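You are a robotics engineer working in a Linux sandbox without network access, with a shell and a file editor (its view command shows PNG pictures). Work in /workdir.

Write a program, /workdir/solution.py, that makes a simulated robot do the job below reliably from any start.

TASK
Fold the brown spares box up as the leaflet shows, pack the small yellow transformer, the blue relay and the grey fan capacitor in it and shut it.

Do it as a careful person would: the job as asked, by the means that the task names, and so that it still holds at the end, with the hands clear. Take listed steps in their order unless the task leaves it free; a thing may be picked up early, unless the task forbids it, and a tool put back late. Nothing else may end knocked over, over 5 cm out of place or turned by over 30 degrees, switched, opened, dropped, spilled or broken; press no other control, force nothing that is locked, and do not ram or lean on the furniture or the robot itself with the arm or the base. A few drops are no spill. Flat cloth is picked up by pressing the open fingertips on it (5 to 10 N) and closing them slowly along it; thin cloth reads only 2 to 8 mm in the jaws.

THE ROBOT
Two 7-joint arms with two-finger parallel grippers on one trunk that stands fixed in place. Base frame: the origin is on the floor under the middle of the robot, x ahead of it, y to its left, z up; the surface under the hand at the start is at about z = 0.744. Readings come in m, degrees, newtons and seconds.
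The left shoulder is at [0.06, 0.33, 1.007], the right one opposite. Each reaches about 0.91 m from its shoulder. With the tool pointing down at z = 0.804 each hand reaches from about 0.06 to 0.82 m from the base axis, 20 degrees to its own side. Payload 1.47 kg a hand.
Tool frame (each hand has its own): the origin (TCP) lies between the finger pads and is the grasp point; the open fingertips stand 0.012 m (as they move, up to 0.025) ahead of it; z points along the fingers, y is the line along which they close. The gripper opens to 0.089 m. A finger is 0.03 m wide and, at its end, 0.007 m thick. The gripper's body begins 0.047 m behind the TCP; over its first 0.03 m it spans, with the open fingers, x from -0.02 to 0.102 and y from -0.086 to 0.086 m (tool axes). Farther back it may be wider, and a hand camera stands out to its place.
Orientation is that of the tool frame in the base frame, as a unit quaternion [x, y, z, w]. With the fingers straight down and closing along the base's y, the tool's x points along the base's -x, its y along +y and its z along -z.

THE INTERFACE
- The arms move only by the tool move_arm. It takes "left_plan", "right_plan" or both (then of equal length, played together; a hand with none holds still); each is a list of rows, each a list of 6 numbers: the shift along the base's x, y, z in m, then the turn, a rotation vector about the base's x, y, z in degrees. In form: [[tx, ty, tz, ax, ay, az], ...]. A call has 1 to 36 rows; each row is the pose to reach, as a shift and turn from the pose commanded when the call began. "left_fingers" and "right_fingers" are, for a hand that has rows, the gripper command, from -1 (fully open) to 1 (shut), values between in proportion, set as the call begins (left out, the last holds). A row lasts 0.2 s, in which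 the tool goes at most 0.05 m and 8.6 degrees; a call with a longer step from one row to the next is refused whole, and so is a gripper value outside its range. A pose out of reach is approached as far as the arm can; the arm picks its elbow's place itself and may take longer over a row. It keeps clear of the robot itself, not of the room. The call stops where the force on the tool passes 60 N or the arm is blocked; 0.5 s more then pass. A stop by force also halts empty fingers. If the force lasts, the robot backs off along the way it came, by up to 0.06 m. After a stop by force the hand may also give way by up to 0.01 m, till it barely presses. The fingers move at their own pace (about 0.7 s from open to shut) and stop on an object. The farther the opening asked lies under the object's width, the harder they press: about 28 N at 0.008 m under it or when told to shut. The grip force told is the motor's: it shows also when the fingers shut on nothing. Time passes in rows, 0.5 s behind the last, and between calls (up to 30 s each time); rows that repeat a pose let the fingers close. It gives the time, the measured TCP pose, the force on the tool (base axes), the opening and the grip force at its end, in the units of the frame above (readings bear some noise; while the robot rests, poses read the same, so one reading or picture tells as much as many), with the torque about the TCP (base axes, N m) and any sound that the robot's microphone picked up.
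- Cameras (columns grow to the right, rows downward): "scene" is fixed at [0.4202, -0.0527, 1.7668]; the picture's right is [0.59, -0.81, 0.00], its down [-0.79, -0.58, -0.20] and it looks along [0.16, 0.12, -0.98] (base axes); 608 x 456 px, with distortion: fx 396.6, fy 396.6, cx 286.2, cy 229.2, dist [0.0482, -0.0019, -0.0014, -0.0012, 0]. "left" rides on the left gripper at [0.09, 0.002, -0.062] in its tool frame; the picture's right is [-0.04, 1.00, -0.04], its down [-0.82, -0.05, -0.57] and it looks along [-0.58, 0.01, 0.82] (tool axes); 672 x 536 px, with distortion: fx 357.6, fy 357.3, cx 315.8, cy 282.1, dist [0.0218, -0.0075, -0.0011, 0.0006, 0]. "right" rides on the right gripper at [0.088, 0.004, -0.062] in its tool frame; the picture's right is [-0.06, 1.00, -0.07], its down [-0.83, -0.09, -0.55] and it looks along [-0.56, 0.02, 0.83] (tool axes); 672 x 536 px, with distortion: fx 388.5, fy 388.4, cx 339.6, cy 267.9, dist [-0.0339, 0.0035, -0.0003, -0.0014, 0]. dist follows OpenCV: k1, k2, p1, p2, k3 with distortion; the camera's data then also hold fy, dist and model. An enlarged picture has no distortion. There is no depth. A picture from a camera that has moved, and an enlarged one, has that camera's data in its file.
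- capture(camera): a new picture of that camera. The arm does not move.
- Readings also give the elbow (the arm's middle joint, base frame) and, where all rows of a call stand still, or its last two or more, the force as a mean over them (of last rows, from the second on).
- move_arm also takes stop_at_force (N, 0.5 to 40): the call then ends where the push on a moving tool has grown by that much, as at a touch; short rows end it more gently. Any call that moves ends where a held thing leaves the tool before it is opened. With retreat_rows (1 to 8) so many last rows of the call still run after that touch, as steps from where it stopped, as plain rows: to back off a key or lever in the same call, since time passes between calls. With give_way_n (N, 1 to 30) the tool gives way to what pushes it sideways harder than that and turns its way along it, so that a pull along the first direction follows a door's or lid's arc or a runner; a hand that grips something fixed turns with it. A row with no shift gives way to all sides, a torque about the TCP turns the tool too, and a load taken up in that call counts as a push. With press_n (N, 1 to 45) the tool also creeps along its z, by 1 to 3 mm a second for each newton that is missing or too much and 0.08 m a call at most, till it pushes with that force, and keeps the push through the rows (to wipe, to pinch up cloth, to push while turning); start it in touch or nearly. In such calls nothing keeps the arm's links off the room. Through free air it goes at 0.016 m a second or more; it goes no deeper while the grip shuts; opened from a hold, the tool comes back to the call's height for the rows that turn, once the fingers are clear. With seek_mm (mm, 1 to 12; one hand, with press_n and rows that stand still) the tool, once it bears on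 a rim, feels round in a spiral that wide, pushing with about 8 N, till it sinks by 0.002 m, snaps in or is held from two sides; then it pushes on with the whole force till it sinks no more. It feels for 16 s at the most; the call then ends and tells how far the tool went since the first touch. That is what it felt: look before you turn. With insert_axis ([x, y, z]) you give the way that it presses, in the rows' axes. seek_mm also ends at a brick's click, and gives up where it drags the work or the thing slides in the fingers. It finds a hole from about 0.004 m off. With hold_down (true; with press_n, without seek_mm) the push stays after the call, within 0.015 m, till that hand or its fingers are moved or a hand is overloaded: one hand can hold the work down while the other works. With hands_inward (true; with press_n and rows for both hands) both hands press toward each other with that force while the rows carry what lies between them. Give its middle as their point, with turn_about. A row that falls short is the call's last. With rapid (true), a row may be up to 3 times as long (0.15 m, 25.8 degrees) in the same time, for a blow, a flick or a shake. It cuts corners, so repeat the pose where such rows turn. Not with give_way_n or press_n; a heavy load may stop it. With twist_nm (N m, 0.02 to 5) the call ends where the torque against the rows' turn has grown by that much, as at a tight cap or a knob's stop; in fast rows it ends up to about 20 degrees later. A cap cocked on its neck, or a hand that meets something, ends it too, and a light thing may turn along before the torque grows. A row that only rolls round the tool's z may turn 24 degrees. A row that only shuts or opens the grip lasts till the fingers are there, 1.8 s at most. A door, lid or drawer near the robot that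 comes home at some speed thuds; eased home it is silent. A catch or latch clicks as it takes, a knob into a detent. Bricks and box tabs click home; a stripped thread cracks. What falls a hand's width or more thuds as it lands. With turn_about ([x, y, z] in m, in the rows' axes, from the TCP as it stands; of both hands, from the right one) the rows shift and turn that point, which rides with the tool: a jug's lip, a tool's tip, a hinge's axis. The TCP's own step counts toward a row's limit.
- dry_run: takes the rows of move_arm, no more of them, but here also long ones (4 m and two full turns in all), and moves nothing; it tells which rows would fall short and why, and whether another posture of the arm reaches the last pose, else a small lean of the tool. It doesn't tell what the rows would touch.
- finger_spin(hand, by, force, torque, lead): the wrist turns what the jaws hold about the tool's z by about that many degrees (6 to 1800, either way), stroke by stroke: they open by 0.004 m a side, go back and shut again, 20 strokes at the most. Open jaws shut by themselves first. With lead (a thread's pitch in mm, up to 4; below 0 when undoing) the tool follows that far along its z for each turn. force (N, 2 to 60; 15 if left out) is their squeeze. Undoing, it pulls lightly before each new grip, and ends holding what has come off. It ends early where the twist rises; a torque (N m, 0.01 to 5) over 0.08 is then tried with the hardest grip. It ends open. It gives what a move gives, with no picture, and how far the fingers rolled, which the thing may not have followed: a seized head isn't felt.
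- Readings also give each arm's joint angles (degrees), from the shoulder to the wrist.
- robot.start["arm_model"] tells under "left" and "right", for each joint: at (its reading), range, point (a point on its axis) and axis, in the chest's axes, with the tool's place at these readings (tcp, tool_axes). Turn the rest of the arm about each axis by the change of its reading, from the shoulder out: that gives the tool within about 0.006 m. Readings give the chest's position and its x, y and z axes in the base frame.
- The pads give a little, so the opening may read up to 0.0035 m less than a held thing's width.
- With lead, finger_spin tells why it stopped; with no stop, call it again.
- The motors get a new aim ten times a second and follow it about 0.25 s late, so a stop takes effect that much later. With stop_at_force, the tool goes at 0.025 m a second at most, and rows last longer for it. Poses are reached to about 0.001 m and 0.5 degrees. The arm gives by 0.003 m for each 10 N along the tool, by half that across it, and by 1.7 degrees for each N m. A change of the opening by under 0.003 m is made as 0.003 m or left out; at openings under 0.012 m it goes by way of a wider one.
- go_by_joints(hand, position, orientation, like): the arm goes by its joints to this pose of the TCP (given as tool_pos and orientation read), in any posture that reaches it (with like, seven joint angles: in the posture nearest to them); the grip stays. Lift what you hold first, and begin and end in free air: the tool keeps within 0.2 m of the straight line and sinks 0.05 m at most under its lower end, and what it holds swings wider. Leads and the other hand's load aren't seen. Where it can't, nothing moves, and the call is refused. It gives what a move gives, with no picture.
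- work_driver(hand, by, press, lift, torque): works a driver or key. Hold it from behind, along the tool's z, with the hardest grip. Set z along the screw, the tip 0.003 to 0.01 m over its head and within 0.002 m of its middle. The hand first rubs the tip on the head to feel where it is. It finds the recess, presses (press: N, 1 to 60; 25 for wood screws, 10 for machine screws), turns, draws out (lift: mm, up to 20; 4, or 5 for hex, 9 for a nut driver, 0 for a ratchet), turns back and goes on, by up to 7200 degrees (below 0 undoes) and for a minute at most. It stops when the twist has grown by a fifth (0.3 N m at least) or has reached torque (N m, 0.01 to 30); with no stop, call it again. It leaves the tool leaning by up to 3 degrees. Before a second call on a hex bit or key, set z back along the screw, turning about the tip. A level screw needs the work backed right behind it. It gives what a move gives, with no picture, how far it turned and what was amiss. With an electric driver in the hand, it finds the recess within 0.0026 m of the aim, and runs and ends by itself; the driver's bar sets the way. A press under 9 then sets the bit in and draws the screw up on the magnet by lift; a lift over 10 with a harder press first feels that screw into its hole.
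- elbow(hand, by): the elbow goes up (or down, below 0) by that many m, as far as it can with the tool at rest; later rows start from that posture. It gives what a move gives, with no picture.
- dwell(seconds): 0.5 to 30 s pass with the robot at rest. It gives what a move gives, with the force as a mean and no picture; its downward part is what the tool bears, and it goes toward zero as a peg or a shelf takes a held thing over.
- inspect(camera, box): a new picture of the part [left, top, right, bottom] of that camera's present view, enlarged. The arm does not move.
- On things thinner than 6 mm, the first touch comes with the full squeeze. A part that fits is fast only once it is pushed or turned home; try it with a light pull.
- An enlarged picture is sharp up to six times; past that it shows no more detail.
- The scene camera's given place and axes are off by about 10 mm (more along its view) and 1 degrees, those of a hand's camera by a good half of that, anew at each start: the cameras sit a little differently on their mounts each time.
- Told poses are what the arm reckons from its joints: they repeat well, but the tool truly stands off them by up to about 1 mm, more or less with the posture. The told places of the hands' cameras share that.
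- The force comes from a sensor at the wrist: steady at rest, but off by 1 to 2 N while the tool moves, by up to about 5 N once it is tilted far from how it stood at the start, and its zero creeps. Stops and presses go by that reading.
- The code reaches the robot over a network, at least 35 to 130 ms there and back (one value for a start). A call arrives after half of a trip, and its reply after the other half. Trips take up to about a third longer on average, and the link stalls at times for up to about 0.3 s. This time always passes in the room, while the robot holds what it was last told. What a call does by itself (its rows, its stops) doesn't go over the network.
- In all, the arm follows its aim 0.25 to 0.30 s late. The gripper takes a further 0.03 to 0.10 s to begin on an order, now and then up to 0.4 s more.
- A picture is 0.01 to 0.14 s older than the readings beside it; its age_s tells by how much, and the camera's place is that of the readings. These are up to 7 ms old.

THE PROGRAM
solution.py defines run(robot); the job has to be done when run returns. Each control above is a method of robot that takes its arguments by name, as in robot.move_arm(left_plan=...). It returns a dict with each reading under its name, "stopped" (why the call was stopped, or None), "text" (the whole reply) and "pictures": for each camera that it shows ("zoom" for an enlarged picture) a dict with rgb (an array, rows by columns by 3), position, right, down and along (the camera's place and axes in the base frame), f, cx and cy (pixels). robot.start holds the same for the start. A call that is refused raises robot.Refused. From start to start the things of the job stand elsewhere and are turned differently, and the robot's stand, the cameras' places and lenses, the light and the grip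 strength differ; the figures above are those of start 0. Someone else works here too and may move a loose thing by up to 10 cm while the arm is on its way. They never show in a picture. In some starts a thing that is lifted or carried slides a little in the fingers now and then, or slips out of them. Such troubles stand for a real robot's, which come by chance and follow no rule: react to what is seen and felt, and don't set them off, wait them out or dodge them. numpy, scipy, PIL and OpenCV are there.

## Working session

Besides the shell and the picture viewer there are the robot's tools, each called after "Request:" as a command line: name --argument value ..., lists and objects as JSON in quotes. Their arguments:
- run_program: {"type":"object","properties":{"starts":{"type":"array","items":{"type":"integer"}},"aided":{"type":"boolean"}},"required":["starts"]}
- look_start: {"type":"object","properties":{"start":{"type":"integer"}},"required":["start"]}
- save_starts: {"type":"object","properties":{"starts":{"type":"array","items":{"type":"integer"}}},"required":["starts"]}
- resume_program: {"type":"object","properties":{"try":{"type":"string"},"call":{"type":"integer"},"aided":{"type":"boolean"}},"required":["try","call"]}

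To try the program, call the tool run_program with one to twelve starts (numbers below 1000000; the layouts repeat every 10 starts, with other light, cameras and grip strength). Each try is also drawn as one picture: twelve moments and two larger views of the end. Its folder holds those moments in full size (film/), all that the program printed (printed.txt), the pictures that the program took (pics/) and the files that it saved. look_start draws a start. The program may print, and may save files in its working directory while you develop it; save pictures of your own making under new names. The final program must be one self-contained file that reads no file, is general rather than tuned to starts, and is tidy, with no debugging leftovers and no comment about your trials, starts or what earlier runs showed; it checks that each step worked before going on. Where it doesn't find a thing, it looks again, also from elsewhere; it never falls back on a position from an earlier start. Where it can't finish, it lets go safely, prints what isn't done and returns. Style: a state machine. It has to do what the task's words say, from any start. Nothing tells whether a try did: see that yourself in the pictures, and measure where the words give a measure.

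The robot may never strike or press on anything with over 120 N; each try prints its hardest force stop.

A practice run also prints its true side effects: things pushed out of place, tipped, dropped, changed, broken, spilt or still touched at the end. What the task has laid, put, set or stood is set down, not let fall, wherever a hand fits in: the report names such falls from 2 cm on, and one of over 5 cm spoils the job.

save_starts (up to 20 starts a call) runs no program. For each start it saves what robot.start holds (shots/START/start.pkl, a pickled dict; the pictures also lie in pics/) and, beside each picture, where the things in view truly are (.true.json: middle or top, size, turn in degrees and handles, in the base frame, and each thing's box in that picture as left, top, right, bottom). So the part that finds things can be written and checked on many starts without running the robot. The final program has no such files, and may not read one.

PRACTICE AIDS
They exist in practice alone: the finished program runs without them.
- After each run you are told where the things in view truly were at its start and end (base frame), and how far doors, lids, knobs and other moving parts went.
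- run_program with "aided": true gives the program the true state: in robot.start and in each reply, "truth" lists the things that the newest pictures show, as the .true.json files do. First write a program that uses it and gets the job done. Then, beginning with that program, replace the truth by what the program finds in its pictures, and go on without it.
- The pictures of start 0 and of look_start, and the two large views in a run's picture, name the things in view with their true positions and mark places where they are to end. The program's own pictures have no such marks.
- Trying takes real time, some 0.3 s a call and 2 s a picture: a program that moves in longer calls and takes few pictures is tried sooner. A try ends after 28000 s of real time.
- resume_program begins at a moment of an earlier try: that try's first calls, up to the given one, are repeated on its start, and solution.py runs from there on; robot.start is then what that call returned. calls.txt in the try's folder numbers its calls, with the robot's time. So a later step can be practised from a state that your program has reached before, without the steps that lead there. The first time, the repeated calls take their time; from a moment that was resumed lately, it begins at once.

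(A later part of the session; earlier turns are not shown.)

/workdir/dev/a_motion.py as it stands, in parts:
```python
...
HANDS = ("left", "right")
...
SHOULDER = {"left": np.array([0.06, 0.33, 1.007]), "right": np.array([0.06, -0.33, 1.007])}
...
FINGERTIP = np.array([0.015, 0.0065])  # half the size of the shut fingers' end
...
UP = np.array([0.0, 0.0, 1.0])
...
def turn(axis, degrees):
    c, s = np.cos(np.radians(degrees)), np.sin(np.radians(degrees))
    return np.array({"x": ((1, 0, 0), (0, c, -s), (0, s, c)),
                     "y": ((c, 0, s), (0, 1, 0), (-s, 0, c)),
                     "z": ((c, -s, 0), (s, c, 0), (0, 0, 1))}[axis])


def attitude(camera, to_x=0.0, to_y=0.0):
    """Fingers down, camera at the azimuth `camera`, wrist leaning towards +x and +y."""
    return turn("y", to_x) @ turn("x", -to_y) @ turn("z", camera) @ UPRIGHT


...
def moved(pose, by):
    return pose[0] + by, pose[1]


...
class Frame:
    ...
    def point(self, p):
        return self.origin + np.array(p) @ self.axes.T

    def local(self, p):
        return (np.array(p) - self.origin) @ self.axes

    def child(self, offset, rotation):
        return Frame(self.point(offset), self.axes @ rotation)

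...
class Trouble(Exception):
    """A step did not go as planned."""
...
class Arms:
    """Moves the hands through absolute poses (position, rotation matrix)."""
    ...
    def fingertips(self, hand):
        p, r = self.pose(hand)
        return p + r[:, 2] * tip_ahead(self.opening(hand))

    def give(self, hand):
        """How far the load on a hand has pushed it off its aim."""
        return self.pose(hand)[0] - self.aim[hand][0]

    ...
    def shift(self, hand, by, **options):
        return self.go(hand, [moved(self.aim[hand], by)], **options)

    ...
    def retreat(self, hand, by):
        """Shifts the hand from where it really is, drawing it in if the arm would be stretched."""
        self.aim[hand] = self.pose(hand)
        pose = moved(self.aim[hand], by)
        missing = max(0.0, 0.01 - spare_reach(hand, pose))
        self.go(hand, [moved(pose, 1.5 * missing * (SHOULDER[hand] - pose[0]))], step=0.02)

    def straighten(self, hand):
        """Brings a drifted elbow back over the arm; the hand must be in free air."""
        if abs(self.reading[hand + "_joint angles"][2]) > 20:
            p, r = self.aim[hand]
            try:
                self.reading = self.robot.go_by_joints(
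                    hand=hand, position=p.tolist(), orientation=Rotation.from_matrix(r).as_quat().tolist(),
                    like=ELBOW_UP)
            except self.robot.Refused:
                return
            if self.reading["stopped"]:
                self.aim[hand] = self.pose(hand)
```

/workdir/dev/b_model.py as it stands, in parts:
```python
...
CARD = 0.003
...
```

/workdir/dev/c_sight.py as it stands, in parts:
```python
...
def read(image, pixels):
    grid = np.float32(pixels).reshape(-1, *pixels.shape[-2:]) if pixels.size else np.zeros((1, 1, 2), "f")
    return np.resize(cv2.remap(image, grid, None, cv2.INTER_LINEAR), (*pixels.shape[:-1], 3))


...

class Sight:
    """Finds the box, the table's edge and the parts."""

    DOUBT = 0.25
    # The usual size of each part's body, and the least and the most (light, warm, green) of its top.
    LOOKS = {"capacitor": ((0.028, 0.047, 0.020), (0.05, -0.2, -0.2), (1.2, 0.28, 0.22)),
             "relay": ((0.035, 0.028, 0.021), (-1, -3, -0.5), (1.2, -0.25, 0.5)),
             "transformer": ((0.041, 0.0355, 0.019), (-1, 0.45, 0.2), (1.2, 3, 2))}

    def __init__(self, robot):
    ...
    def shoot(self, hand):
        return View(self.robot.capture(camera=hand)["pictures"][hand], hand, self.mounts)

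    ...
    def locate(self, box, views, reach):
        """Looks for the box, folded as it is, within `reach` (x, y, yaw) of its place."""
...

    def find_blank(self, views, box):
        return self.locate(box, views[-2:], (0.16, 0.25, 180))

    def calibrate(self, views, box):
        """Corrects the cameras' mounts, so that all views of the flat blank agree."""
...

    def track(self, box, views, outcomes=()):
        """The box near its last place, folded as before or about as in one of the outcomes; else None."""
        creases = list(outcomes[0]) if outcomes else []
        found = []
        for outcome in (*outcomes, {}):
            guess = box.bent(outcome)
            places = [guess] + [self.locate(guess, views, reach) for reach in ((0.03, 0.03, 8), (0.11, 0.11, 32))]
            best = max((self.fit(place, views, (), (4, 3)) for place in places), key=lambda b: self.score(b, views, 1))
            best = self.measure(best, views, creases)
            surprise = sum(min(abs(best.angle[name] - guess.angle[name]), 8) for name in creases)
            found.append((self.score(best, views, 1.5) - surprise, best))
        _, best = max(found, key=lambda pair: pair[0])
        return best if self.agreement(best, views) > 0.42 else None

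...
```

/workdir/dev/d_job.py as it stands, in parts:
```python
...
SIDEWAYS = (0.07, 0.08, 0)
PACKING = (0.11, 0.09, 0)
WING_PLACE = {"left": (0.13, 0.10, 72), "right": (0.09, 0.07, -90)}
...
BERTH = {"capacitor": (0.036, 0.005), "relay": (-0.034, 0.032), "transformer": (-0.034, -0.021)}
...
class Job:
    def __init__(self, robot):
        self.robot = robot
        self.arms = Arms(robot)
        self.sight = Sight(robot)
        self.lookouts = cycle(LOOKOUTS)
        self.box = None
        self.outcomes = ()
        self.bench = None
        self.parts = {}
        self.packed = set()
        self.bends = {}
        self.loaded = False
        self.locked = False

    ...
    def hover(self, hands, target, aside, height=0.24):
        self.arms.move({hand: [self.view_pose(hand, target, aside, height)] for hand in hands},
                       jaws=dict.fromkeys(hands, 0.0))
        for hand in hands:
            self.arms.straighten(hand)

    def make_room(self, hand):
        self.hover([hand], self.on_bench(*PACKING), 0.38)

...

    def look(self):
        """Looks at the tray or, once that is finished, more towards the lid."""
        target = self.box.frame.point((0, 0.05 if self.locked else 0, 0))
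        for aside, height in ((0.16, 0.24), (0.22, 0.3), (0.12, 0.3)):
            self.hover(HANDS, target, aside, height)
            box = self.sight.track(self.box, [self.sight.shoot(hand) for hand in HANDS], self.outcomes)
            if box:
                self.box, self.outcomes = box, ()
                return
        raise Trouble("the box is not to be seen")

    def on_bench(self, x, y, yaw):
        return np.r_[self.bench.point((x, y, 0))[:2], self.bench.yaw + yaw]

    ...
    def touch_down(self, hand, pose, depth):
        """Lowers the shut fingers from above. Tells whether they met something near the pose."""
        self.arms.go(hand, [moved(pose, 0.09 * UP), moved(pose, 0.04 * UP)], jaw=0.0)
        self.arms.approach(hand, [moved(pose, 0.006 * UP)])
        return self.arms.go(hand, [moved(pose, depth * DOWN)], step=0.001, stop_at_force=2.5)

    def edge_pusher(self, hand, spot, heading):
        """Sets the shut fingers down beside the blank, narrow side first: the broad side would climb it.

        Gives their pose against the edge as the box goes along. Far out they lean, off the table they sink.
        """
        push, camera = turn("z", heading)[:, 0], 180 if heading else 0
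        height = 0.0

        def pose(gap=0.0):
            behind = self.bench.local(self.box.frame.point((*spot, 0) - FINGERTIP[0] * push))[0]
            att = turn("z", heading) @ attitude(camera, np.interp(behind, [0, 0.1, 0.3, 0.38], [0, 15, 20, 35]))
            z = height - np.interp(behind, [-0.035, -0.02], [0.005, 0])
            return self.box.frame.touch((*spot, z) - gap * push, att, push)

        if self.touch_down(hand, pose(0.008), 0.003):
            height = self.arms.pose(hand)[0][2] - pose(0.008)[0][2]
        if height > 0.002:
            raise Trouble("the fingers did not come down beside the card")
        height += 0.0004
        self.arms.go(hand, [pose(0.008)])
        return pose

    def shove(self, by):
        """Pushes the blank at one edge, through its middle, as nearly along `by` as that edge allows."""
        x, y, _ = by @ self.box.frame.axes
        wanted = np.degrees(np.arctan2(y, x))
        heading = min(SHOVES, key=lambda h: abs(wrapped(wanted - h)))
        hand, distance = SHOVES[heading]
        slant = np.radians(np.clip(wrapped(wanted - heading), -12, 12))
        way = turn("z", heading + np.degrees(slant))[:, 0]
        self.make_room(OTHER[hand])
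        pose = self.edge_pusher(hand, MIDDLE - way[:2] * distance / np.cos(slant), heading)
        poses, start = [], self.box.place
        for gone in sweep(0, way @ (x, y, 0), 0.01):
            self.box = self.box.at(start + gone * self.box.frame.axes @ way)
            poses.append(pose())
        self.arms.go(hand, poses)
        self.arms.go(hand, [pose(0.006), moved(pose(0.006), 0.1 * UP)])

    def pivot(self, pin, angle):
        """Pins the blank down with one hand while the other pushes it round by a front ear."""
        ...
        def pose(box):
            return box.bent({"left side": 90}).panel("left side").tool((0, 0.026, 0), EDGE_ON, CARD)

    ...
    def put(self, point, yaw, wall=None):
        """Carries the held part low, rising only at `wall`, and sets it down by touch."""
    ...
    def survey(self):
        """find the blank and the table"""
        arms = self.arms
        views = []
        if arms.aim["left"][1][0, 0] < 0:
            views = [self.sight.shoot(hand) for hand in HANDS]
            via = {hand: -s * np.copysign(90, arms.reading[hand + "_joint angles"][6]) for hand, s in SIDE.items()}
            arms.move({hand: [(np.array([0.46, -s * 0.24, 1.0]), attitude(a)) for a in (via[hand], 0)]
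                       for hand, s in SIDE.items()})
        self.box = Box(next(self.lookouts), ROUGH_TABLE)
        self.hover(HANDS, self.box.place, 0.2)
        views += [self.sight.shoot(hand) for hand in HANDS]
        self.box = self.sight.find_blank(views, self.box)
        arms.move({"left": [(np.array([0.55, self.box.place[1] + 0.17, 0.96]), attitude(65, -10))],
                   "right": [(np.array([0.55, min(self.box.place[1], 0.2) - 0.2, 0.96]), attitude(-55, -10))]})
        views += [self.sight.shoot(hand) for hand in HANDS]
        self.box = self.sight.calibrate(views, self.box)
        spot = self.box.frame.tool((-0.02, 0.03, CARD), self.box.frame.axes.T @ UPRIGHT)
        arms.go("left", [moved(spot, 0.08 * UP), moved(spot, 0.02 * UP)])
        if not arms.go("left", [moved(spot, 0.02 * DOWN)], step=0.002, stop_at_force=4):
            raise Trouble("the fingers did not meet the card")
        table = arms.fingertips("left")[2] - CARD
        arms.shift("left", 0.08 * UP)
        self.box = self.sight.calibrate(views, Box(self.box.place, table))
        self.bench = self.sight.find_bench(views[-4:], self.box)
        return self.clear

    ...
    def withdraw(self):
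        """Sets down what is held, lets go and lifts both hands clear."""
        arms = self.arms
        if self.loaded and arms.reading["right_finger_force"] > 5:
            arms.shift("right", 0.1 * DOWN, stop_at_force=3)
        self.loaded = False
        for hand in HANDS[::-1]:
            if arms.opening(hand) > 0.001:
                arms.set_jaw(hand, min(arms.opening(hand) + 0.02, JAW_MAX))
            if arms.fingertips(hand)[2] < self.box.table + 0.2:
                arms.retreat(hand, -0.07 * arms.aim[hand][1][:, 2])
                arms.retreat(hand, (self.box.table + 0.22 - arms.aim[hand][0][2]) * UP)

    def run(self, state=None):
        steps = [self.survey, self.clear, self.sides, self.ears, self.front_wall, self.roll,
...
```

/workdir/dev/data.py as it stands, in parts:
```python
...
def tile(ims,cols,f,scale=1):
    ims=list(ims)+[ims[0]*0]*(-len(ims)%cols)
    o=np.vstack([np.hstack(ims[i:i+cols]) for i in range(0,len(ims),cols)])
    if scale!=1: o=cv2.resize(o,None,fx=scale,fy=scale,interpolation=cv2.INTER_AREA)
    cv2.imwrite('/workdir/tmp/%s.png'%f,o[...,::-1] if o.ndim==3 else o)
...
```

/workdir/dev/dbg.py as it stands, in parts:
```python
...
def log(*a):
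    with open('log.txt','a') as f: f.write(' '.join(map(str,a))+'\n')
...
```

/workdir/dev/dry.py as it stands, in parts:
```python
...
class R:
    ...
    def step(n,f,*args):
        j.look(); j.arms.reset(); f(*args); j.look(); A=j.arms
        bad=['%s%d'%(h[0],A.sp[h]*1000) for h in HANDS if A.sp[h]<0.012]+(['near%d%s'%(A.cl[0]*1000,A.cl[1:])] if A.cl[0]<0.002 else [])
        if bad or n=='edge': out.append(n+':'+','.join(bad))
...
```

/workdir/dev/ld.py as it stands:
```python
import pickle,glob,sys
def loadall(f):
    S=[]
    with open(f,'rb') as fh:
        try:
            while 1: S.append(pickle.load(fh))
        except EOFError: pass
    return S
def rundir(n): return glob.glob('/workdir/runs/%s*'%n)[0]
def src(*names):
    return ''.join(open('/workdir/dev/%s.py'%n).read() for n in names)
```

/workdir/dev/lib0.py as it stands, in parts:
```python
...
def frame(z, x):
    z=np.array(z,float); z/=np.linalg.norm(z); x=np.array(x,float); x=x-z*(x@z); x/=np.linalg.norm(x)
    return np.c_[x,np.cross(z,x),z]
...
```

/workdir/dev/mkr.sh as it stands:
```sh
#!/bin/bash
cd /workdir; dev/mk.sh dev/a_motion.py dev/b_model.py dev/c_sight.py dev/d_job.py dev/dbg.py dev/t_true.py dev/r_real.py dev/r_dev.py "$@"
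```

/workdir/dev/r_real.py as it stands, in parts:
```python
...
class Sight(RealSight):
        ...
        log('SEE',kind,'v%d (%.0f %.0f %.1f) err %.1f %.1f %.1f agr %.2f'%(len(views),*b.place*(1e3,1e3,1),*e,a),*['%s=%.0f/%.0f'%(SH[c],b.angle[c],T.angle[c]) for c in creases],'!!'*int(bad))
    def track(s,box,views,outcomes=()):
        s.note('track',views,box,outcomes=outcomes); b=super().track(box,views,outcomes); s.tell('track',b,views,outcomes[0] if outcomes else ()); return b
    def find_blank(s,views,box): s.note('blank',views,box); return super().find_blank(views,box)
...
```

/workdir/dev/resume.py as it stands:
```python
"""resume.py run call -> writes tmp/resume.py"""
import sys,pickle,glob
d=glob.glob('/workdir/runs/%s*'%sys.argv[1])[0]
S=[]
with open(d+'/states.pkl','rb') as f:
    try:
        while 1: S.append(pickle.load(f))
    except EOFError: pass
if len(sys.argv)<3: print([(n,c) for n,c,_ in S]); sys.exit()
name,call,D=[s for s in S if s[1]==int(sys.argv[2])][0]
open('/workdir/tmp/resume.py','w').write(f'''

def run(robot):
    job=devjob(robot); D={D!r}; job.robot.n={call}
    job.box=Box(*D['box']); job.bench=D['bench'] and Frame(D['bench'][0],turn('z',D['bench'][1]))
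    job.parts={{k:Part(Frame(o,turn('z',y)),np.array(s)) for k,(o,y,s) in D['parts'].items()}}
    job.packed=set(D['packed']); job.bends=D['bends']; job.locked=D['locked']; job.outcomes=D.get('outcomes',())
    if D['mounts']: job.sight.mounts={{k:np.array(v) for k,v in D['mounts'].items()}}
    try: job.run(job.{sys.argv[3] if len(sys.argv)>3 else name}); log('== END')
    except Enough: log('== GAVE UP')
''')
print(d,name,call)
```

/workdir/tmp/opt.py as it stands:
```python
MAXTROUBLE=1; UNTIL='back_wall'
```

```bash
cd /workdir/dev; cat dry.py; python3 - <<'EOF'
s=open('a_motion.py').read()
def rep(a,b,n=1):
    global s
    assert s.count(a)>=1,a
    s=s.replace(a,b)
rep('''        if abs(self.reading[hand + "_joint angles"][2]) > 20:
''','''        _, _, swivel, elbow, *_ = self.reading[hand + "_joint angles"]
        if abs(swivel) > 20 or elbow < 25:
''')
rep("Brings a drifted elbow back","Brings a drifted or overstretched elbow back")
open('a_motion.py','w').write(s)
s=open('c_sight.py').read()
rep("def track(self, box, views, outcomes=()):","def track(self, box, views, outcomes=(), reach=NEARBY):")
rep("for reach in ((0.03, 0.03, 8), (0.11, 0.11, 32))]","for r in ((0.03, 0.03, 8), reach)]")
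rep("self.locate(guess, views, reach)","self.locate(guess, views, r)")
rep('''class Sight:
''','''NEARBY, ANYWHERE = (0.11, 0.11, 32), (0.18, 0.25, 180)  # how far the box is looked for: x, y, yaw


class Sight:
''')
rep('''    def find_blank(self, views, box):
        return self.locate(box, views[-2:], (0.16, 0.25, 180))

''','')
open('c_sight.py','w').write(s)
s=open('d_job.py').read()
rep("self.sight.find_blank(views, self.box)","self.sight.locate(self.box, views[-2:], ANYWHERE)")
old=s[s.index('    def look(self):'):s.index('    def on_bench(self')]
rep(old,'''    def look(self):
        """Finds the box anew, from higher up if need be. With the tray finished, the lid matters more."""
        for aside, height, reach in ((0.16, 0.24, NEARBY), (0.2, 0.33, ANYWHERE), (0.13, 0.27, ANYWHERE)):
            target = self.box.frame.point((0, 0.05 if self.locked else 0, 0))
            self.hover(HANDS, target, aside, height)
            box = self.sight.track(self.box, [self.sight.shoot(hand) for hand in HANDS], self.outcomes, reach)
            self.box = box or self.box
            if box and np.linalg.norm(box.frame.origin - target) < 0.11:
                self.outcomes = ()
                return
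        raise Trouble("the box is not to be seen")

''')
rep("PACKING = (0.11, 0.09, 0)","PACKING = (0.11, 0.01, 0)")
rep("self.hover([hand], self.on_bench(*PACKING), 0.38)","self.hover([hand], self.bench.point((0.11, 0.09, 0)), 0.38)")
rep('''        self.loaded = False
        arms.shift("right", 0.08 * UP)''','''        self.loaded = False
        arms.retreat("right", 0.08 * UP)''')
rep('''(self.box.table + 0.22 - arms.aim[hand][0][2]) * UP)
''','''(self.box.table + 0.22 - arms.aim[hand][0][2]) * UP)
            arms.straighten(hand)
''')
open('d_job.py','w').write(s)
s=open('r_real.py').read()
rep("def track(s,box,views,outcomes=()):","def track(s,box,views,outcomes=(),reach=NEARBY):")
rep("super().track(box,views,outcomes)","super().track(box,views,outcomes,reach)")
open('r_real.py','w').write(s)
EOF
python3 resume.py 056_start2 95; cat >> ../tmp/resume.py <<'EOF'
UNTIL='ears'
_go=Arms.go
def go(s,hand,way,jaw=None,**o):
    if len(way)==24 or len(way)==23:
        for i in range(0,len(way),2):
            _go(s,hand,way[i:i+2]); p,r=s.pose(hand); log('  tip',s.fingertips(hand),'low %.4f'%(s.fingertips(hand)[2]-0.015*abs(r[2,0])),s.give(hand),s.reading[hand+'_wrist_force'],s.reading[hand+'_joint angles'][3])
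        raise Enough
    return _go(s,hand,way,jaw,**o)
Arms.go=go
EOF
./mkr.sh tmp/resume.py; head -3 ../runs/056_start2/calls.txt
```

```text
"""offline reach / clearance check of all steps with ideal outcomes"""
import sys; sys.path.insert(0,'/workdir/dev')
from ld import *
exec(src('a_motion','b_model','d_job','dbg','t_true'))
YAW=[2,17,-23,-31,-48,0,13,-4,-33,-2]
class FA(Arms):
    def __init__(s): s.aim={h:(np.array([0.5,-0.2*SIDE[h],1.0]),UPRIGHT) for h in HANDS}; s.j=dict(left=0,right=0); s.reset()
    def reset(s): s.sp=dict(left=1,right=1); s.cl=(1,); s.xmin=1
    def pose(s,h): return s.aim[h]
    def opening(s,h): return s.fake
    def straighten(s,h): pass
    def move(s,ways,jaws=None,step=0.04,angle=8.0,carrying=False,**o):
        s.j.update(jaws or {}); rows=s._rows(ways,max(step,0.01),angle)
        for i in range(len(next(iter(rows.values())))):
            for h in rows: s.aim[h]=rows[h][i]; s.sp[h]=min(s.sp[h],spare_reach(h,s.aim[h]))
            if i%2==0: s.cl=min(s.cl,clearance(s.aim['left'],s.j['left'],s.aim['right'],s.j['right']))
        return o.get('stop_at_force',6)!=6
class R:
    def dwell(s,**k): pass
def go(place,x,a):
    j=Job.__new__(Job); j.robot=R(); j.arms=FA(); j.arms.fake=0.003; j.box=Box(place,0.742); j.bench=Frame((x,0,0.742),turn('z',a)); j.bends={}; j.glance=lambda *a:None; out=[]
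    def step(n,f,*args):
        j.look(); j.arms.reset(); f(*args); j.look(); A=j.arms
        bad=['%s%d'%(h[0],A.sp[h]*1000) for h in HANDS if A.sp[h]<0.012]+(['near%d%s'%(A.cl[0]*1000,A.cl[1:])] if A.cl[0]<0.002 else [])
        if bad or n=='edge': out.append(n+':'+','.join(bad))
    for k in range(6):
        if j.lies_at(OVER_EDGE): break
        step('edge',j.to_edge)
    if len(sys.argv)>1:
        for h in HANDS: step('side',j.fold_side,h); j.box=j.box.bent({h+' side':90,h+' front ear':-35,h+' back ear':-35})
        for h in HANDS: step('ears',j.fold_ears,h,[h+' front ear',h+' back ear'])
        step('front',j.raise_front); step('slide',j.slide_tray,SIDEWAYS); step('curl',j.start_curl); j.box=j.box.bent(dict(front=52,inner=42)); j.arms.fake=0.009
        step('roll',j.roll_front); j.arms.fake=0.003; step('lock',j.lock_tabs); step('back',j.raise_back); j.box=j.box.bent(dict(back=42))
        step('wings',lambda:(j.take_lid(),j.fold_wing('right'),j.fold_wing('left'),j.carry(PACKING))); step('flap',j.fold_flap); j.box=j.box.bent(dict(flap=55)); step('shut',j.shut_lid)
    return out
for n,(k,(x,a)) in enumerate(TABLES.items()): print(n,go((*k,YAW[n]),x,a))
/workdir/runs/056_start2 sides 95
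1 0.1 s inspect
2 0.2 s capture
3 0.3 s capture
```

Request:
resume_program --try "056_start2" --call 96 --aided true

```text
start 2: the program ran to its end; ended at 169 s after 21 calls; force stops 0; side effects: spares back is still touched; spares lid is still touched; picture: runs/057_start2/film.png
truly, at the start (base frame, m): brown spares box middle [0.628, 0.176, 0.737], turned -23.0 degrees; small yellow transformer middle [0.787, 0.007, 0.747], turned 86.0 degrees; brown spares box inside top [0.629, 0.178, 0.738], turned -23.0 degrees; blue relay middle [0.537, -0.033, 0.746], turned -90.0 degrees; grey fan capacitor middle [0.654, -0.077, 0.745], turned 99.0 degrees; brown spares box left front ear middle [0.486, 0.125, 0.737], turned to -0.0 degrees (shut 90.0, open 0.0); brown spares box left side middle [0.526, 0.22, 0.737], turned to 0.0 degrees (shut 90.0, open 0.0); brown spares box left back ear middle [0.566, 0.312, 0.737], turned to 0.0 degrees (shut 90.0, open 0.0); brown spares box front wall middle [0.589, 0.083, 0.737], turned to -0.0 degrees (shut 90.0, open 0.0); brown spares box wall top middle [0.578, 0.058, 0.737], turned to -0.0 degrees (shut 90.0, open 0.0); brown spares box inner wall middle [0.567, 0.033, 0.737], turned to 0.0 degrees (shut 90.0, open 0.0); brown spares box back wall middle [0.668, 0.269, 0.737], turned to -0.0 degrees (shut 90.0, open 0.0); brown spares box left lid wing middle [0.614, 0.399, 0.737], turned to 0.0 degrees (shut 90.0, open 0.0)
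truly, at the end (base frame, m): brown spares box middle [0.611, 0.139, 0.737], turned -23.0 degrees; small yellow transformer middle [0.566, -0.278, 0.747], turned 96.0 degrees; brown spares box inside top [0.611, 0.141, 0.738], turned -23.0 degrees; blue relay middle [0.577, -0.352, 0.746], turned 6.0 degrees; grey fan capacitor middle [0.576, -0.427, 0.745], turned 96.0 degrees; brown spares box back wall middle [0.65, 0.232, 0.737], turned to -0.0 degrees (shut 90.0, open 0.0); brown spares box lid middle [0.687, 0.32, 0.737], turned to 0.0 degrees (shut 90.0, open 0.0); brown spares box right back ear middle [0.751, 0.189, 0.737], turned to 0.0 degrees (shut 90.0, open 0.0); brown spares box right lid wing middle [0.781, 0.284, 0.737], turned to 0.0 degrees (shut 90.0, open 0.0); brown spares box left back ear middle [0.548, 0.274, 0.737], turned to 0.0 degrees (shut 90.0, open 0.0); brown spares box left lid wing middle [0.596, 0.362, 0.737], turned to 0.0 degrees (shut 90.0, open 0.0); brown spares box lid flap middle [0.722, 0.404, 0.737], turned to 0.0 degrees (shut 90.0, open 0.0); brown spares box right side middle [0.713, 0.096, 0.737], turned to 0.0 degrees (shut 90.0, open 0.0); brown spares box left side middle [0.509, 0.182, 0.737], turned to 0.0 degrees (shut 90.0, open 0.0); brown spares box front wall middle [0.572, 0.046, 0.737], turned to -0.0 degrees (shut 90.0, open 0.0); brown spares box right front ear middle [0.673, 0.002, 0.737], turned to 0.0 degrees (shut 90.0, open 0.0)
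truly, parts that move: brown spares box left front ear turns from 90 (shut) to 0 (open) degrees: -0 at the start, -0 to -0 on the way, -0 at the end; brown spares box left side turns from 90 (shut) to 0 (open) degrees: 0 at the start, 0 to 0 on the way, 0 at the end; brown spares box left back ear turns from 90 (shut) to 0 (open) degrees: 0 at the start, 0 to 0 on the way, 0 at the end; brown spares box front wall turns from 90 (shut) to 0 (open) degrees: -0 at the start, -0 to -0 on the way, -0 at the end; brown spares box wall top turns from 90 (shut) to 0 (open) degrees: -0 at the start, -0 to -0 on the way, 0 at the end; brown spares box inner wall turns from 90 (shut) to 0 (open) degrees: 0 at the start, 0 to 0 on the way, 0 at the end; brown spares box back wall turns from 90 (shut) to 0 (open) degrees: -0 at the start, -0 to -0 on the way, -0 at the end; brown spares box left lid wing turns from 90 (shut) to 0 (open) degrees: 0 at the start, 0 to 0 on the way, 0 at the end
```

```bash
cd /workdir; cat runs/057*/log.txt
```

```text
== sides at call 95
96 moveLR t141 box(628,176,737)y-23t0
97 go_b t144
98 capt t-1
99 capt t-1
SEE track v2 (629 177 -23.2) err 1.2 1.1 -0.2 agr 0.95 
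100 moveR t148
101 moveL t151
102 moveL t153
103 moveL t156 STOP row 9 (left hand): the force on the tool changed by as much as was as
104 moveL t156
105 moveL t158 box(624,169,737)y-23t0 Fl(1.4,2.3,3.1)
  tip [0.7931 0.4433 0.7465] low 0.7379 [0.001  0.0008 0.0023] [1.4, 2.3, 3.1] 66.8
106 moveL t158 Fl(1.6,1.9,3.2)
  tip [0.7817 0.4274 0.7468] low 0.7381 [0.0006 0.0012 0.0025] [1.6, 1.9, 3.2] 71.6
107 moveL t160 box(623,168,737)y-23t0 Fl(1.9,2.5,3.8)
  tip [0.7707 0.4101 0.746 ] low 0.7377 [ 0.0004 -0.      0.0021] [1.9, 2.5, 3.8] 75.3
108 moveL t160 box(621,166,737)y-23t0 Fl(1.8,2.3,4.7)
  tip [0.7599 0.3941 0.746 ] low 0.7383 [0.0005 0.0001 0.0027] [1.8, 2.3, 4.7] 77.7
109 moveL t162 Fl(2.0,2.6,5.0)
  tip [0.7499 0.3785 0.7452] low 0.7380 [0.0013 0.0006 0.0024] [2.0, 2.6, 5.0] 80.2
110 moveL t163 Fl(2.2,3.1,4.8)
  tip [0.7385 0.3623 0.7446] low 0.7379 [0.0008 0.0004 0.0023] [2.2, 3.1, 4.8] 82.7
111 moveL t164 Fl(2.1,2.9,4.9)
  tip [0.7276 0.3461 0.744 ] low 0.7378 [0.0007 0.0004 0.0022] [2.1, 2.9, 4.9] 85.1
112 moveL t165 Fl(2.5,3.1,5.4)
  tip [0.7164 0.3295 0.7434] low 0.7379 [ 0.0003 -0.      0.0023] [2.5, 3.1, 5.4] 87.3
113 moveL t166 Fl(2.6,2.5,5.4)
  tip [0.7062 0.3141 0.743 ] low 0.7378 [0.001  0.0007 0.0023] [2.6, 2.5, 5.4] 89.6
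114 moveL t167 Fl(2.5,3.1,4.9)
  tip [0.6948 0.2971 0.7429] low 0.7378 [0.0006 0.0002 0.0022] [2.5, 3.1, 4.9] 92.1
115 moveL t168 box(618,158,737)y-23t0 Fl(1.3,3.8,5.1)
  tip [0.6832 0.2814 0.7424] low 0.7374 [0.0001 0.0007 0.0018] [1.3, 3.8, 5.1] 94.0
116 moveL t169 box(611,139,737)y-23t0 Fl(1.4,2.9,5.0)
  tip [0.6723 0.2644 0.7423] low 0.7374 [0.0002 0.0001 0.0018] [1.4, 2.9, 5.0] 95.9
== GAVE UP
```

```bash
cd /workdir/dev; python3 - <<'EOF'
s=open('d_job.py').read()
def rep(a,b,n=1):
    global s
    assert s.count(a)>=1,a
    s=s.replace(a,b)
rep("180 if heading else 0","180 if heading > 0 else 0")
rep("[0, 0.1, 0.3, 0.38], [0, 15, 20, 35]","[0, 0.1, 0.3], [0, 13, 17]")
open('d_job.py','w').write(s)
s=open('dry.py').read()
rep("'b_model','d_job'","'b_model','c_sight','d_job'")
rep("j.glance=lambda *a:None;","j.locked=False; j.outcomes=(); j.sight=FS();")
rep("class R:","class FS:\n    def shoot(s,h): pass\n    def track(s,box,*a): return box\nclass R:")
rep("step('shut',j.shut_lid)","""j.arms.fake=0.045
        def pk(lean):
            j.make_room('left'); j.arms.go('right',[(np.array([0.55,-0.3,0.8]),attitude(0,lean))]); b=j.box.frame.child((*BERTH['capacitor'],CARD),np.eye(3)); j.put(b.origin,b.yaw,wall=j.box.frame.point((0.036,-0.135,0)))
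        step('pack',pk,0); step('shut',j.shut_lid)""")
open('dry.py','w').write(s)
EOF
python3 dry.py all
cat > ../tmp/q.py <<'EOF'
exec(open('/workdir/dev/data.py').read())
ims=[cv2.resize(cv2.imread(f)[...,::-1],(760,570),interpolation=cv2.INTER_AREA)[:,100:660] for f in sorted(glob.glob('/workdir/runs/056*/pics/001*.png'))]
tile(ims,4,'a',0.9)
EOF
python3 ../tmp/q.py
```

```text
0 ['edge:', 'edge:']
1 ['edge:', 'edge:']
2 ['edge:l8', 'edge:']
3 ['edge:', 'edge:']
4 ['edge:l-23', 'edge:']
5 ['edge:', 'edge:']
6 ['edge:', 'edge:']
7 ['edge:', 'edge:']
8 ['edge:', 'edge:']
9 ['edge:', 'edge:']
```

View /workdir/tmp/a.png

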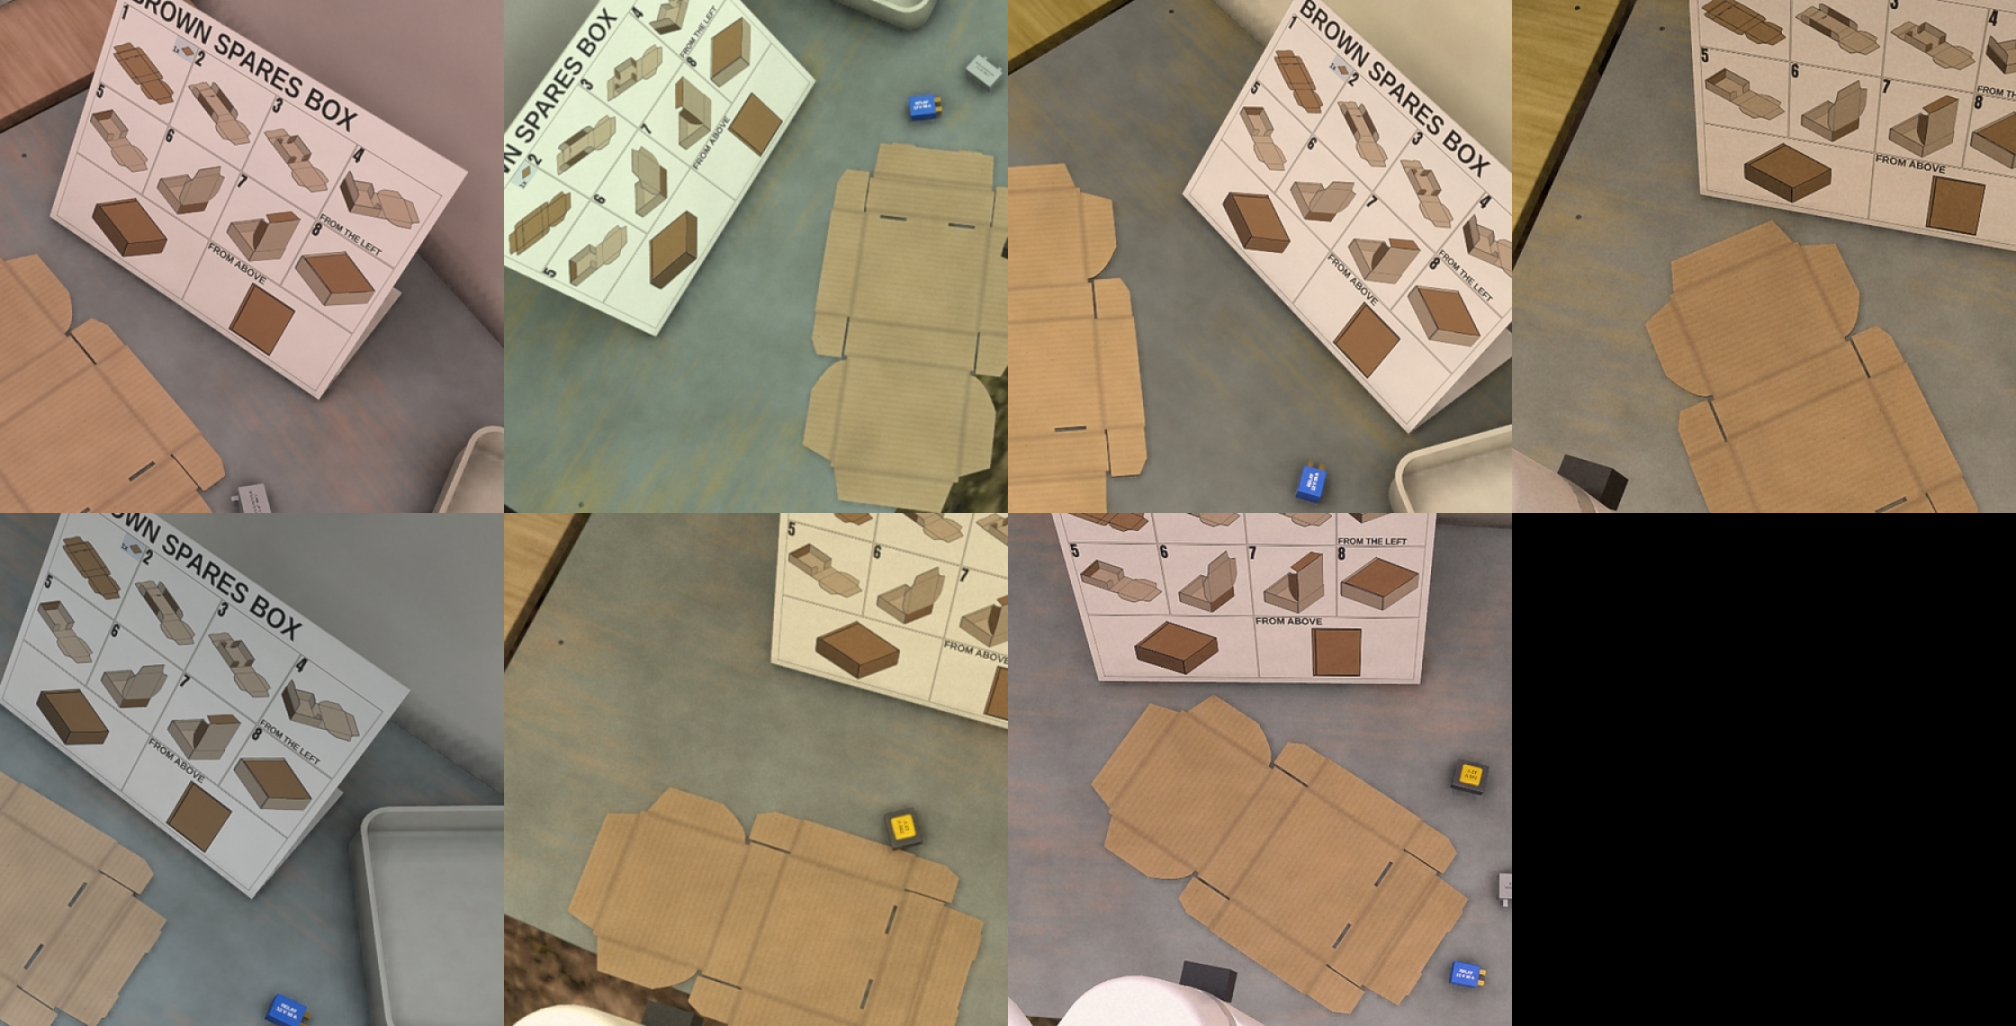

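```bash
cd /workdir/dev; python3 - <<'EOF'
s=open('d_job.py').read()
def rep(a,b,n=1):
    global s
    assert s.count(a)>=1,a
    s=s.replace(a,b)
rep('''            behind = self.bench.local(self.box.frame.point((*spot, 0) - FINGERTIP[0] * push))[0]
            att = turn("z", heading) @ attitude(camera, np.interp(behind, [0, 0.1, 0.3], [0, 13, 17]))
''','''            tips = self.box.frame.point((*spot, 0) - FINGERTIP[0] * push)
            behind, far = self.bench.local(tips)[0], np.hypot(*(tips - SHOULDER[hand])[:2])
            lean = np.interp(behind, [0, 0.1], [0, 13]) + np.interp(far, [0.7, 0.84], [0, 20])
            att = turn("z", heading) @ attitude(camera, lean)
''')
rep("[moved(pose, 0.09 * UP), moved(pose, 0.04 * UP)], jaw=0.0","[moved(pose, -0.09 * pose[1][:, 2]), moved(pose, -0.04 * pose[1][:, 2])], jaw=0.0")
rep("[pose(0.006), moved(pose(0.006), 0.1 * UP)])\n\n    def pivot","[pose(0.006)])\n        self.arms.retreat(hand, 0.1 * UP)\n\n    def pivot")
open('d_job.py','w').write(s)
EOF
sed -i 's/if A.sp\[h\]<0.012/if A.sp[h]<0.025/' dry.py; python3 dry.py all; python3 s.py 056_start14 | grep sides
```

```text
0 ['edge:', 'edge:']
1 ['edge:', 'edge:']
2 ['edge:l18', 'edge:']
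3 ['edge:', 'edge:']
4 ['edge:l4', 'edge:']
5 ['edge:', 'edge:']
6 ['edge:', 'edge:']
7 ['edge:', 'edge:']
8 ['edge:', 'edge:']
9 ['edge:', 'edge:']
sides@91 box(487,9,748)y-49t0 
sides@101 box(455,101,748)y-89t0 
sides@115 box(456,98,748)y-86t0 LS91 LFE-39 LBE-39 Fmax23
sides@129 box(456,100,748)y-89t0 RS92 RFE-39 RBE-39 Fmax24
sides@143  
```

```bash
cd /workdir/dev; sed -i 's/np.interp(far, \[0.7, 0.84\], \[0, 20\])/np.interp(far, [0.71, 0.81], [0, 20])/' d_job.py; python3 dry.py; echo "MAXTROUBLE=8" > ../tmp/opt.py; sed -i '1i\\' ../tmp/opt.py; ./mkr.sh tmp/opt.py
cat > r.sh <<'EOF'
#!/bin/bash
# anomalies of a run, compactly
cd /workdir/dev; python3 s.py $1 | grep -v '^[a-z_]*@' | grep -v 'heard:click' | sed 's/; the commanded pose.*//; s/While trying to //' | awk '/JOINTS/{if(j++<1)print;next}{j=0;print}' | cut -c1-150
for d in ../runs/$1*; do echo $(basename $d) $(grep '^== ' $d/log.txt | cut -d' ' -f2 | uniq -c | awk '{printf "%s%s ",$2,$1}'); done
EOF
chmod +x r.sh
```

```text
0 ['edge:', 'edge:']
1 ['edge:', 'edge:']
2 ['edge:l20', 'edge:']
3 ['edge:', 'edge:']
4 ['edge:l12', 'edge:']
5 ['edge:', 'edge:']
6 ['edge:', 'edge:']
7 ['edge:', 'edge:']
8 ['edge:', 'edge:']
9 ['edge:', 'edge:']
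```

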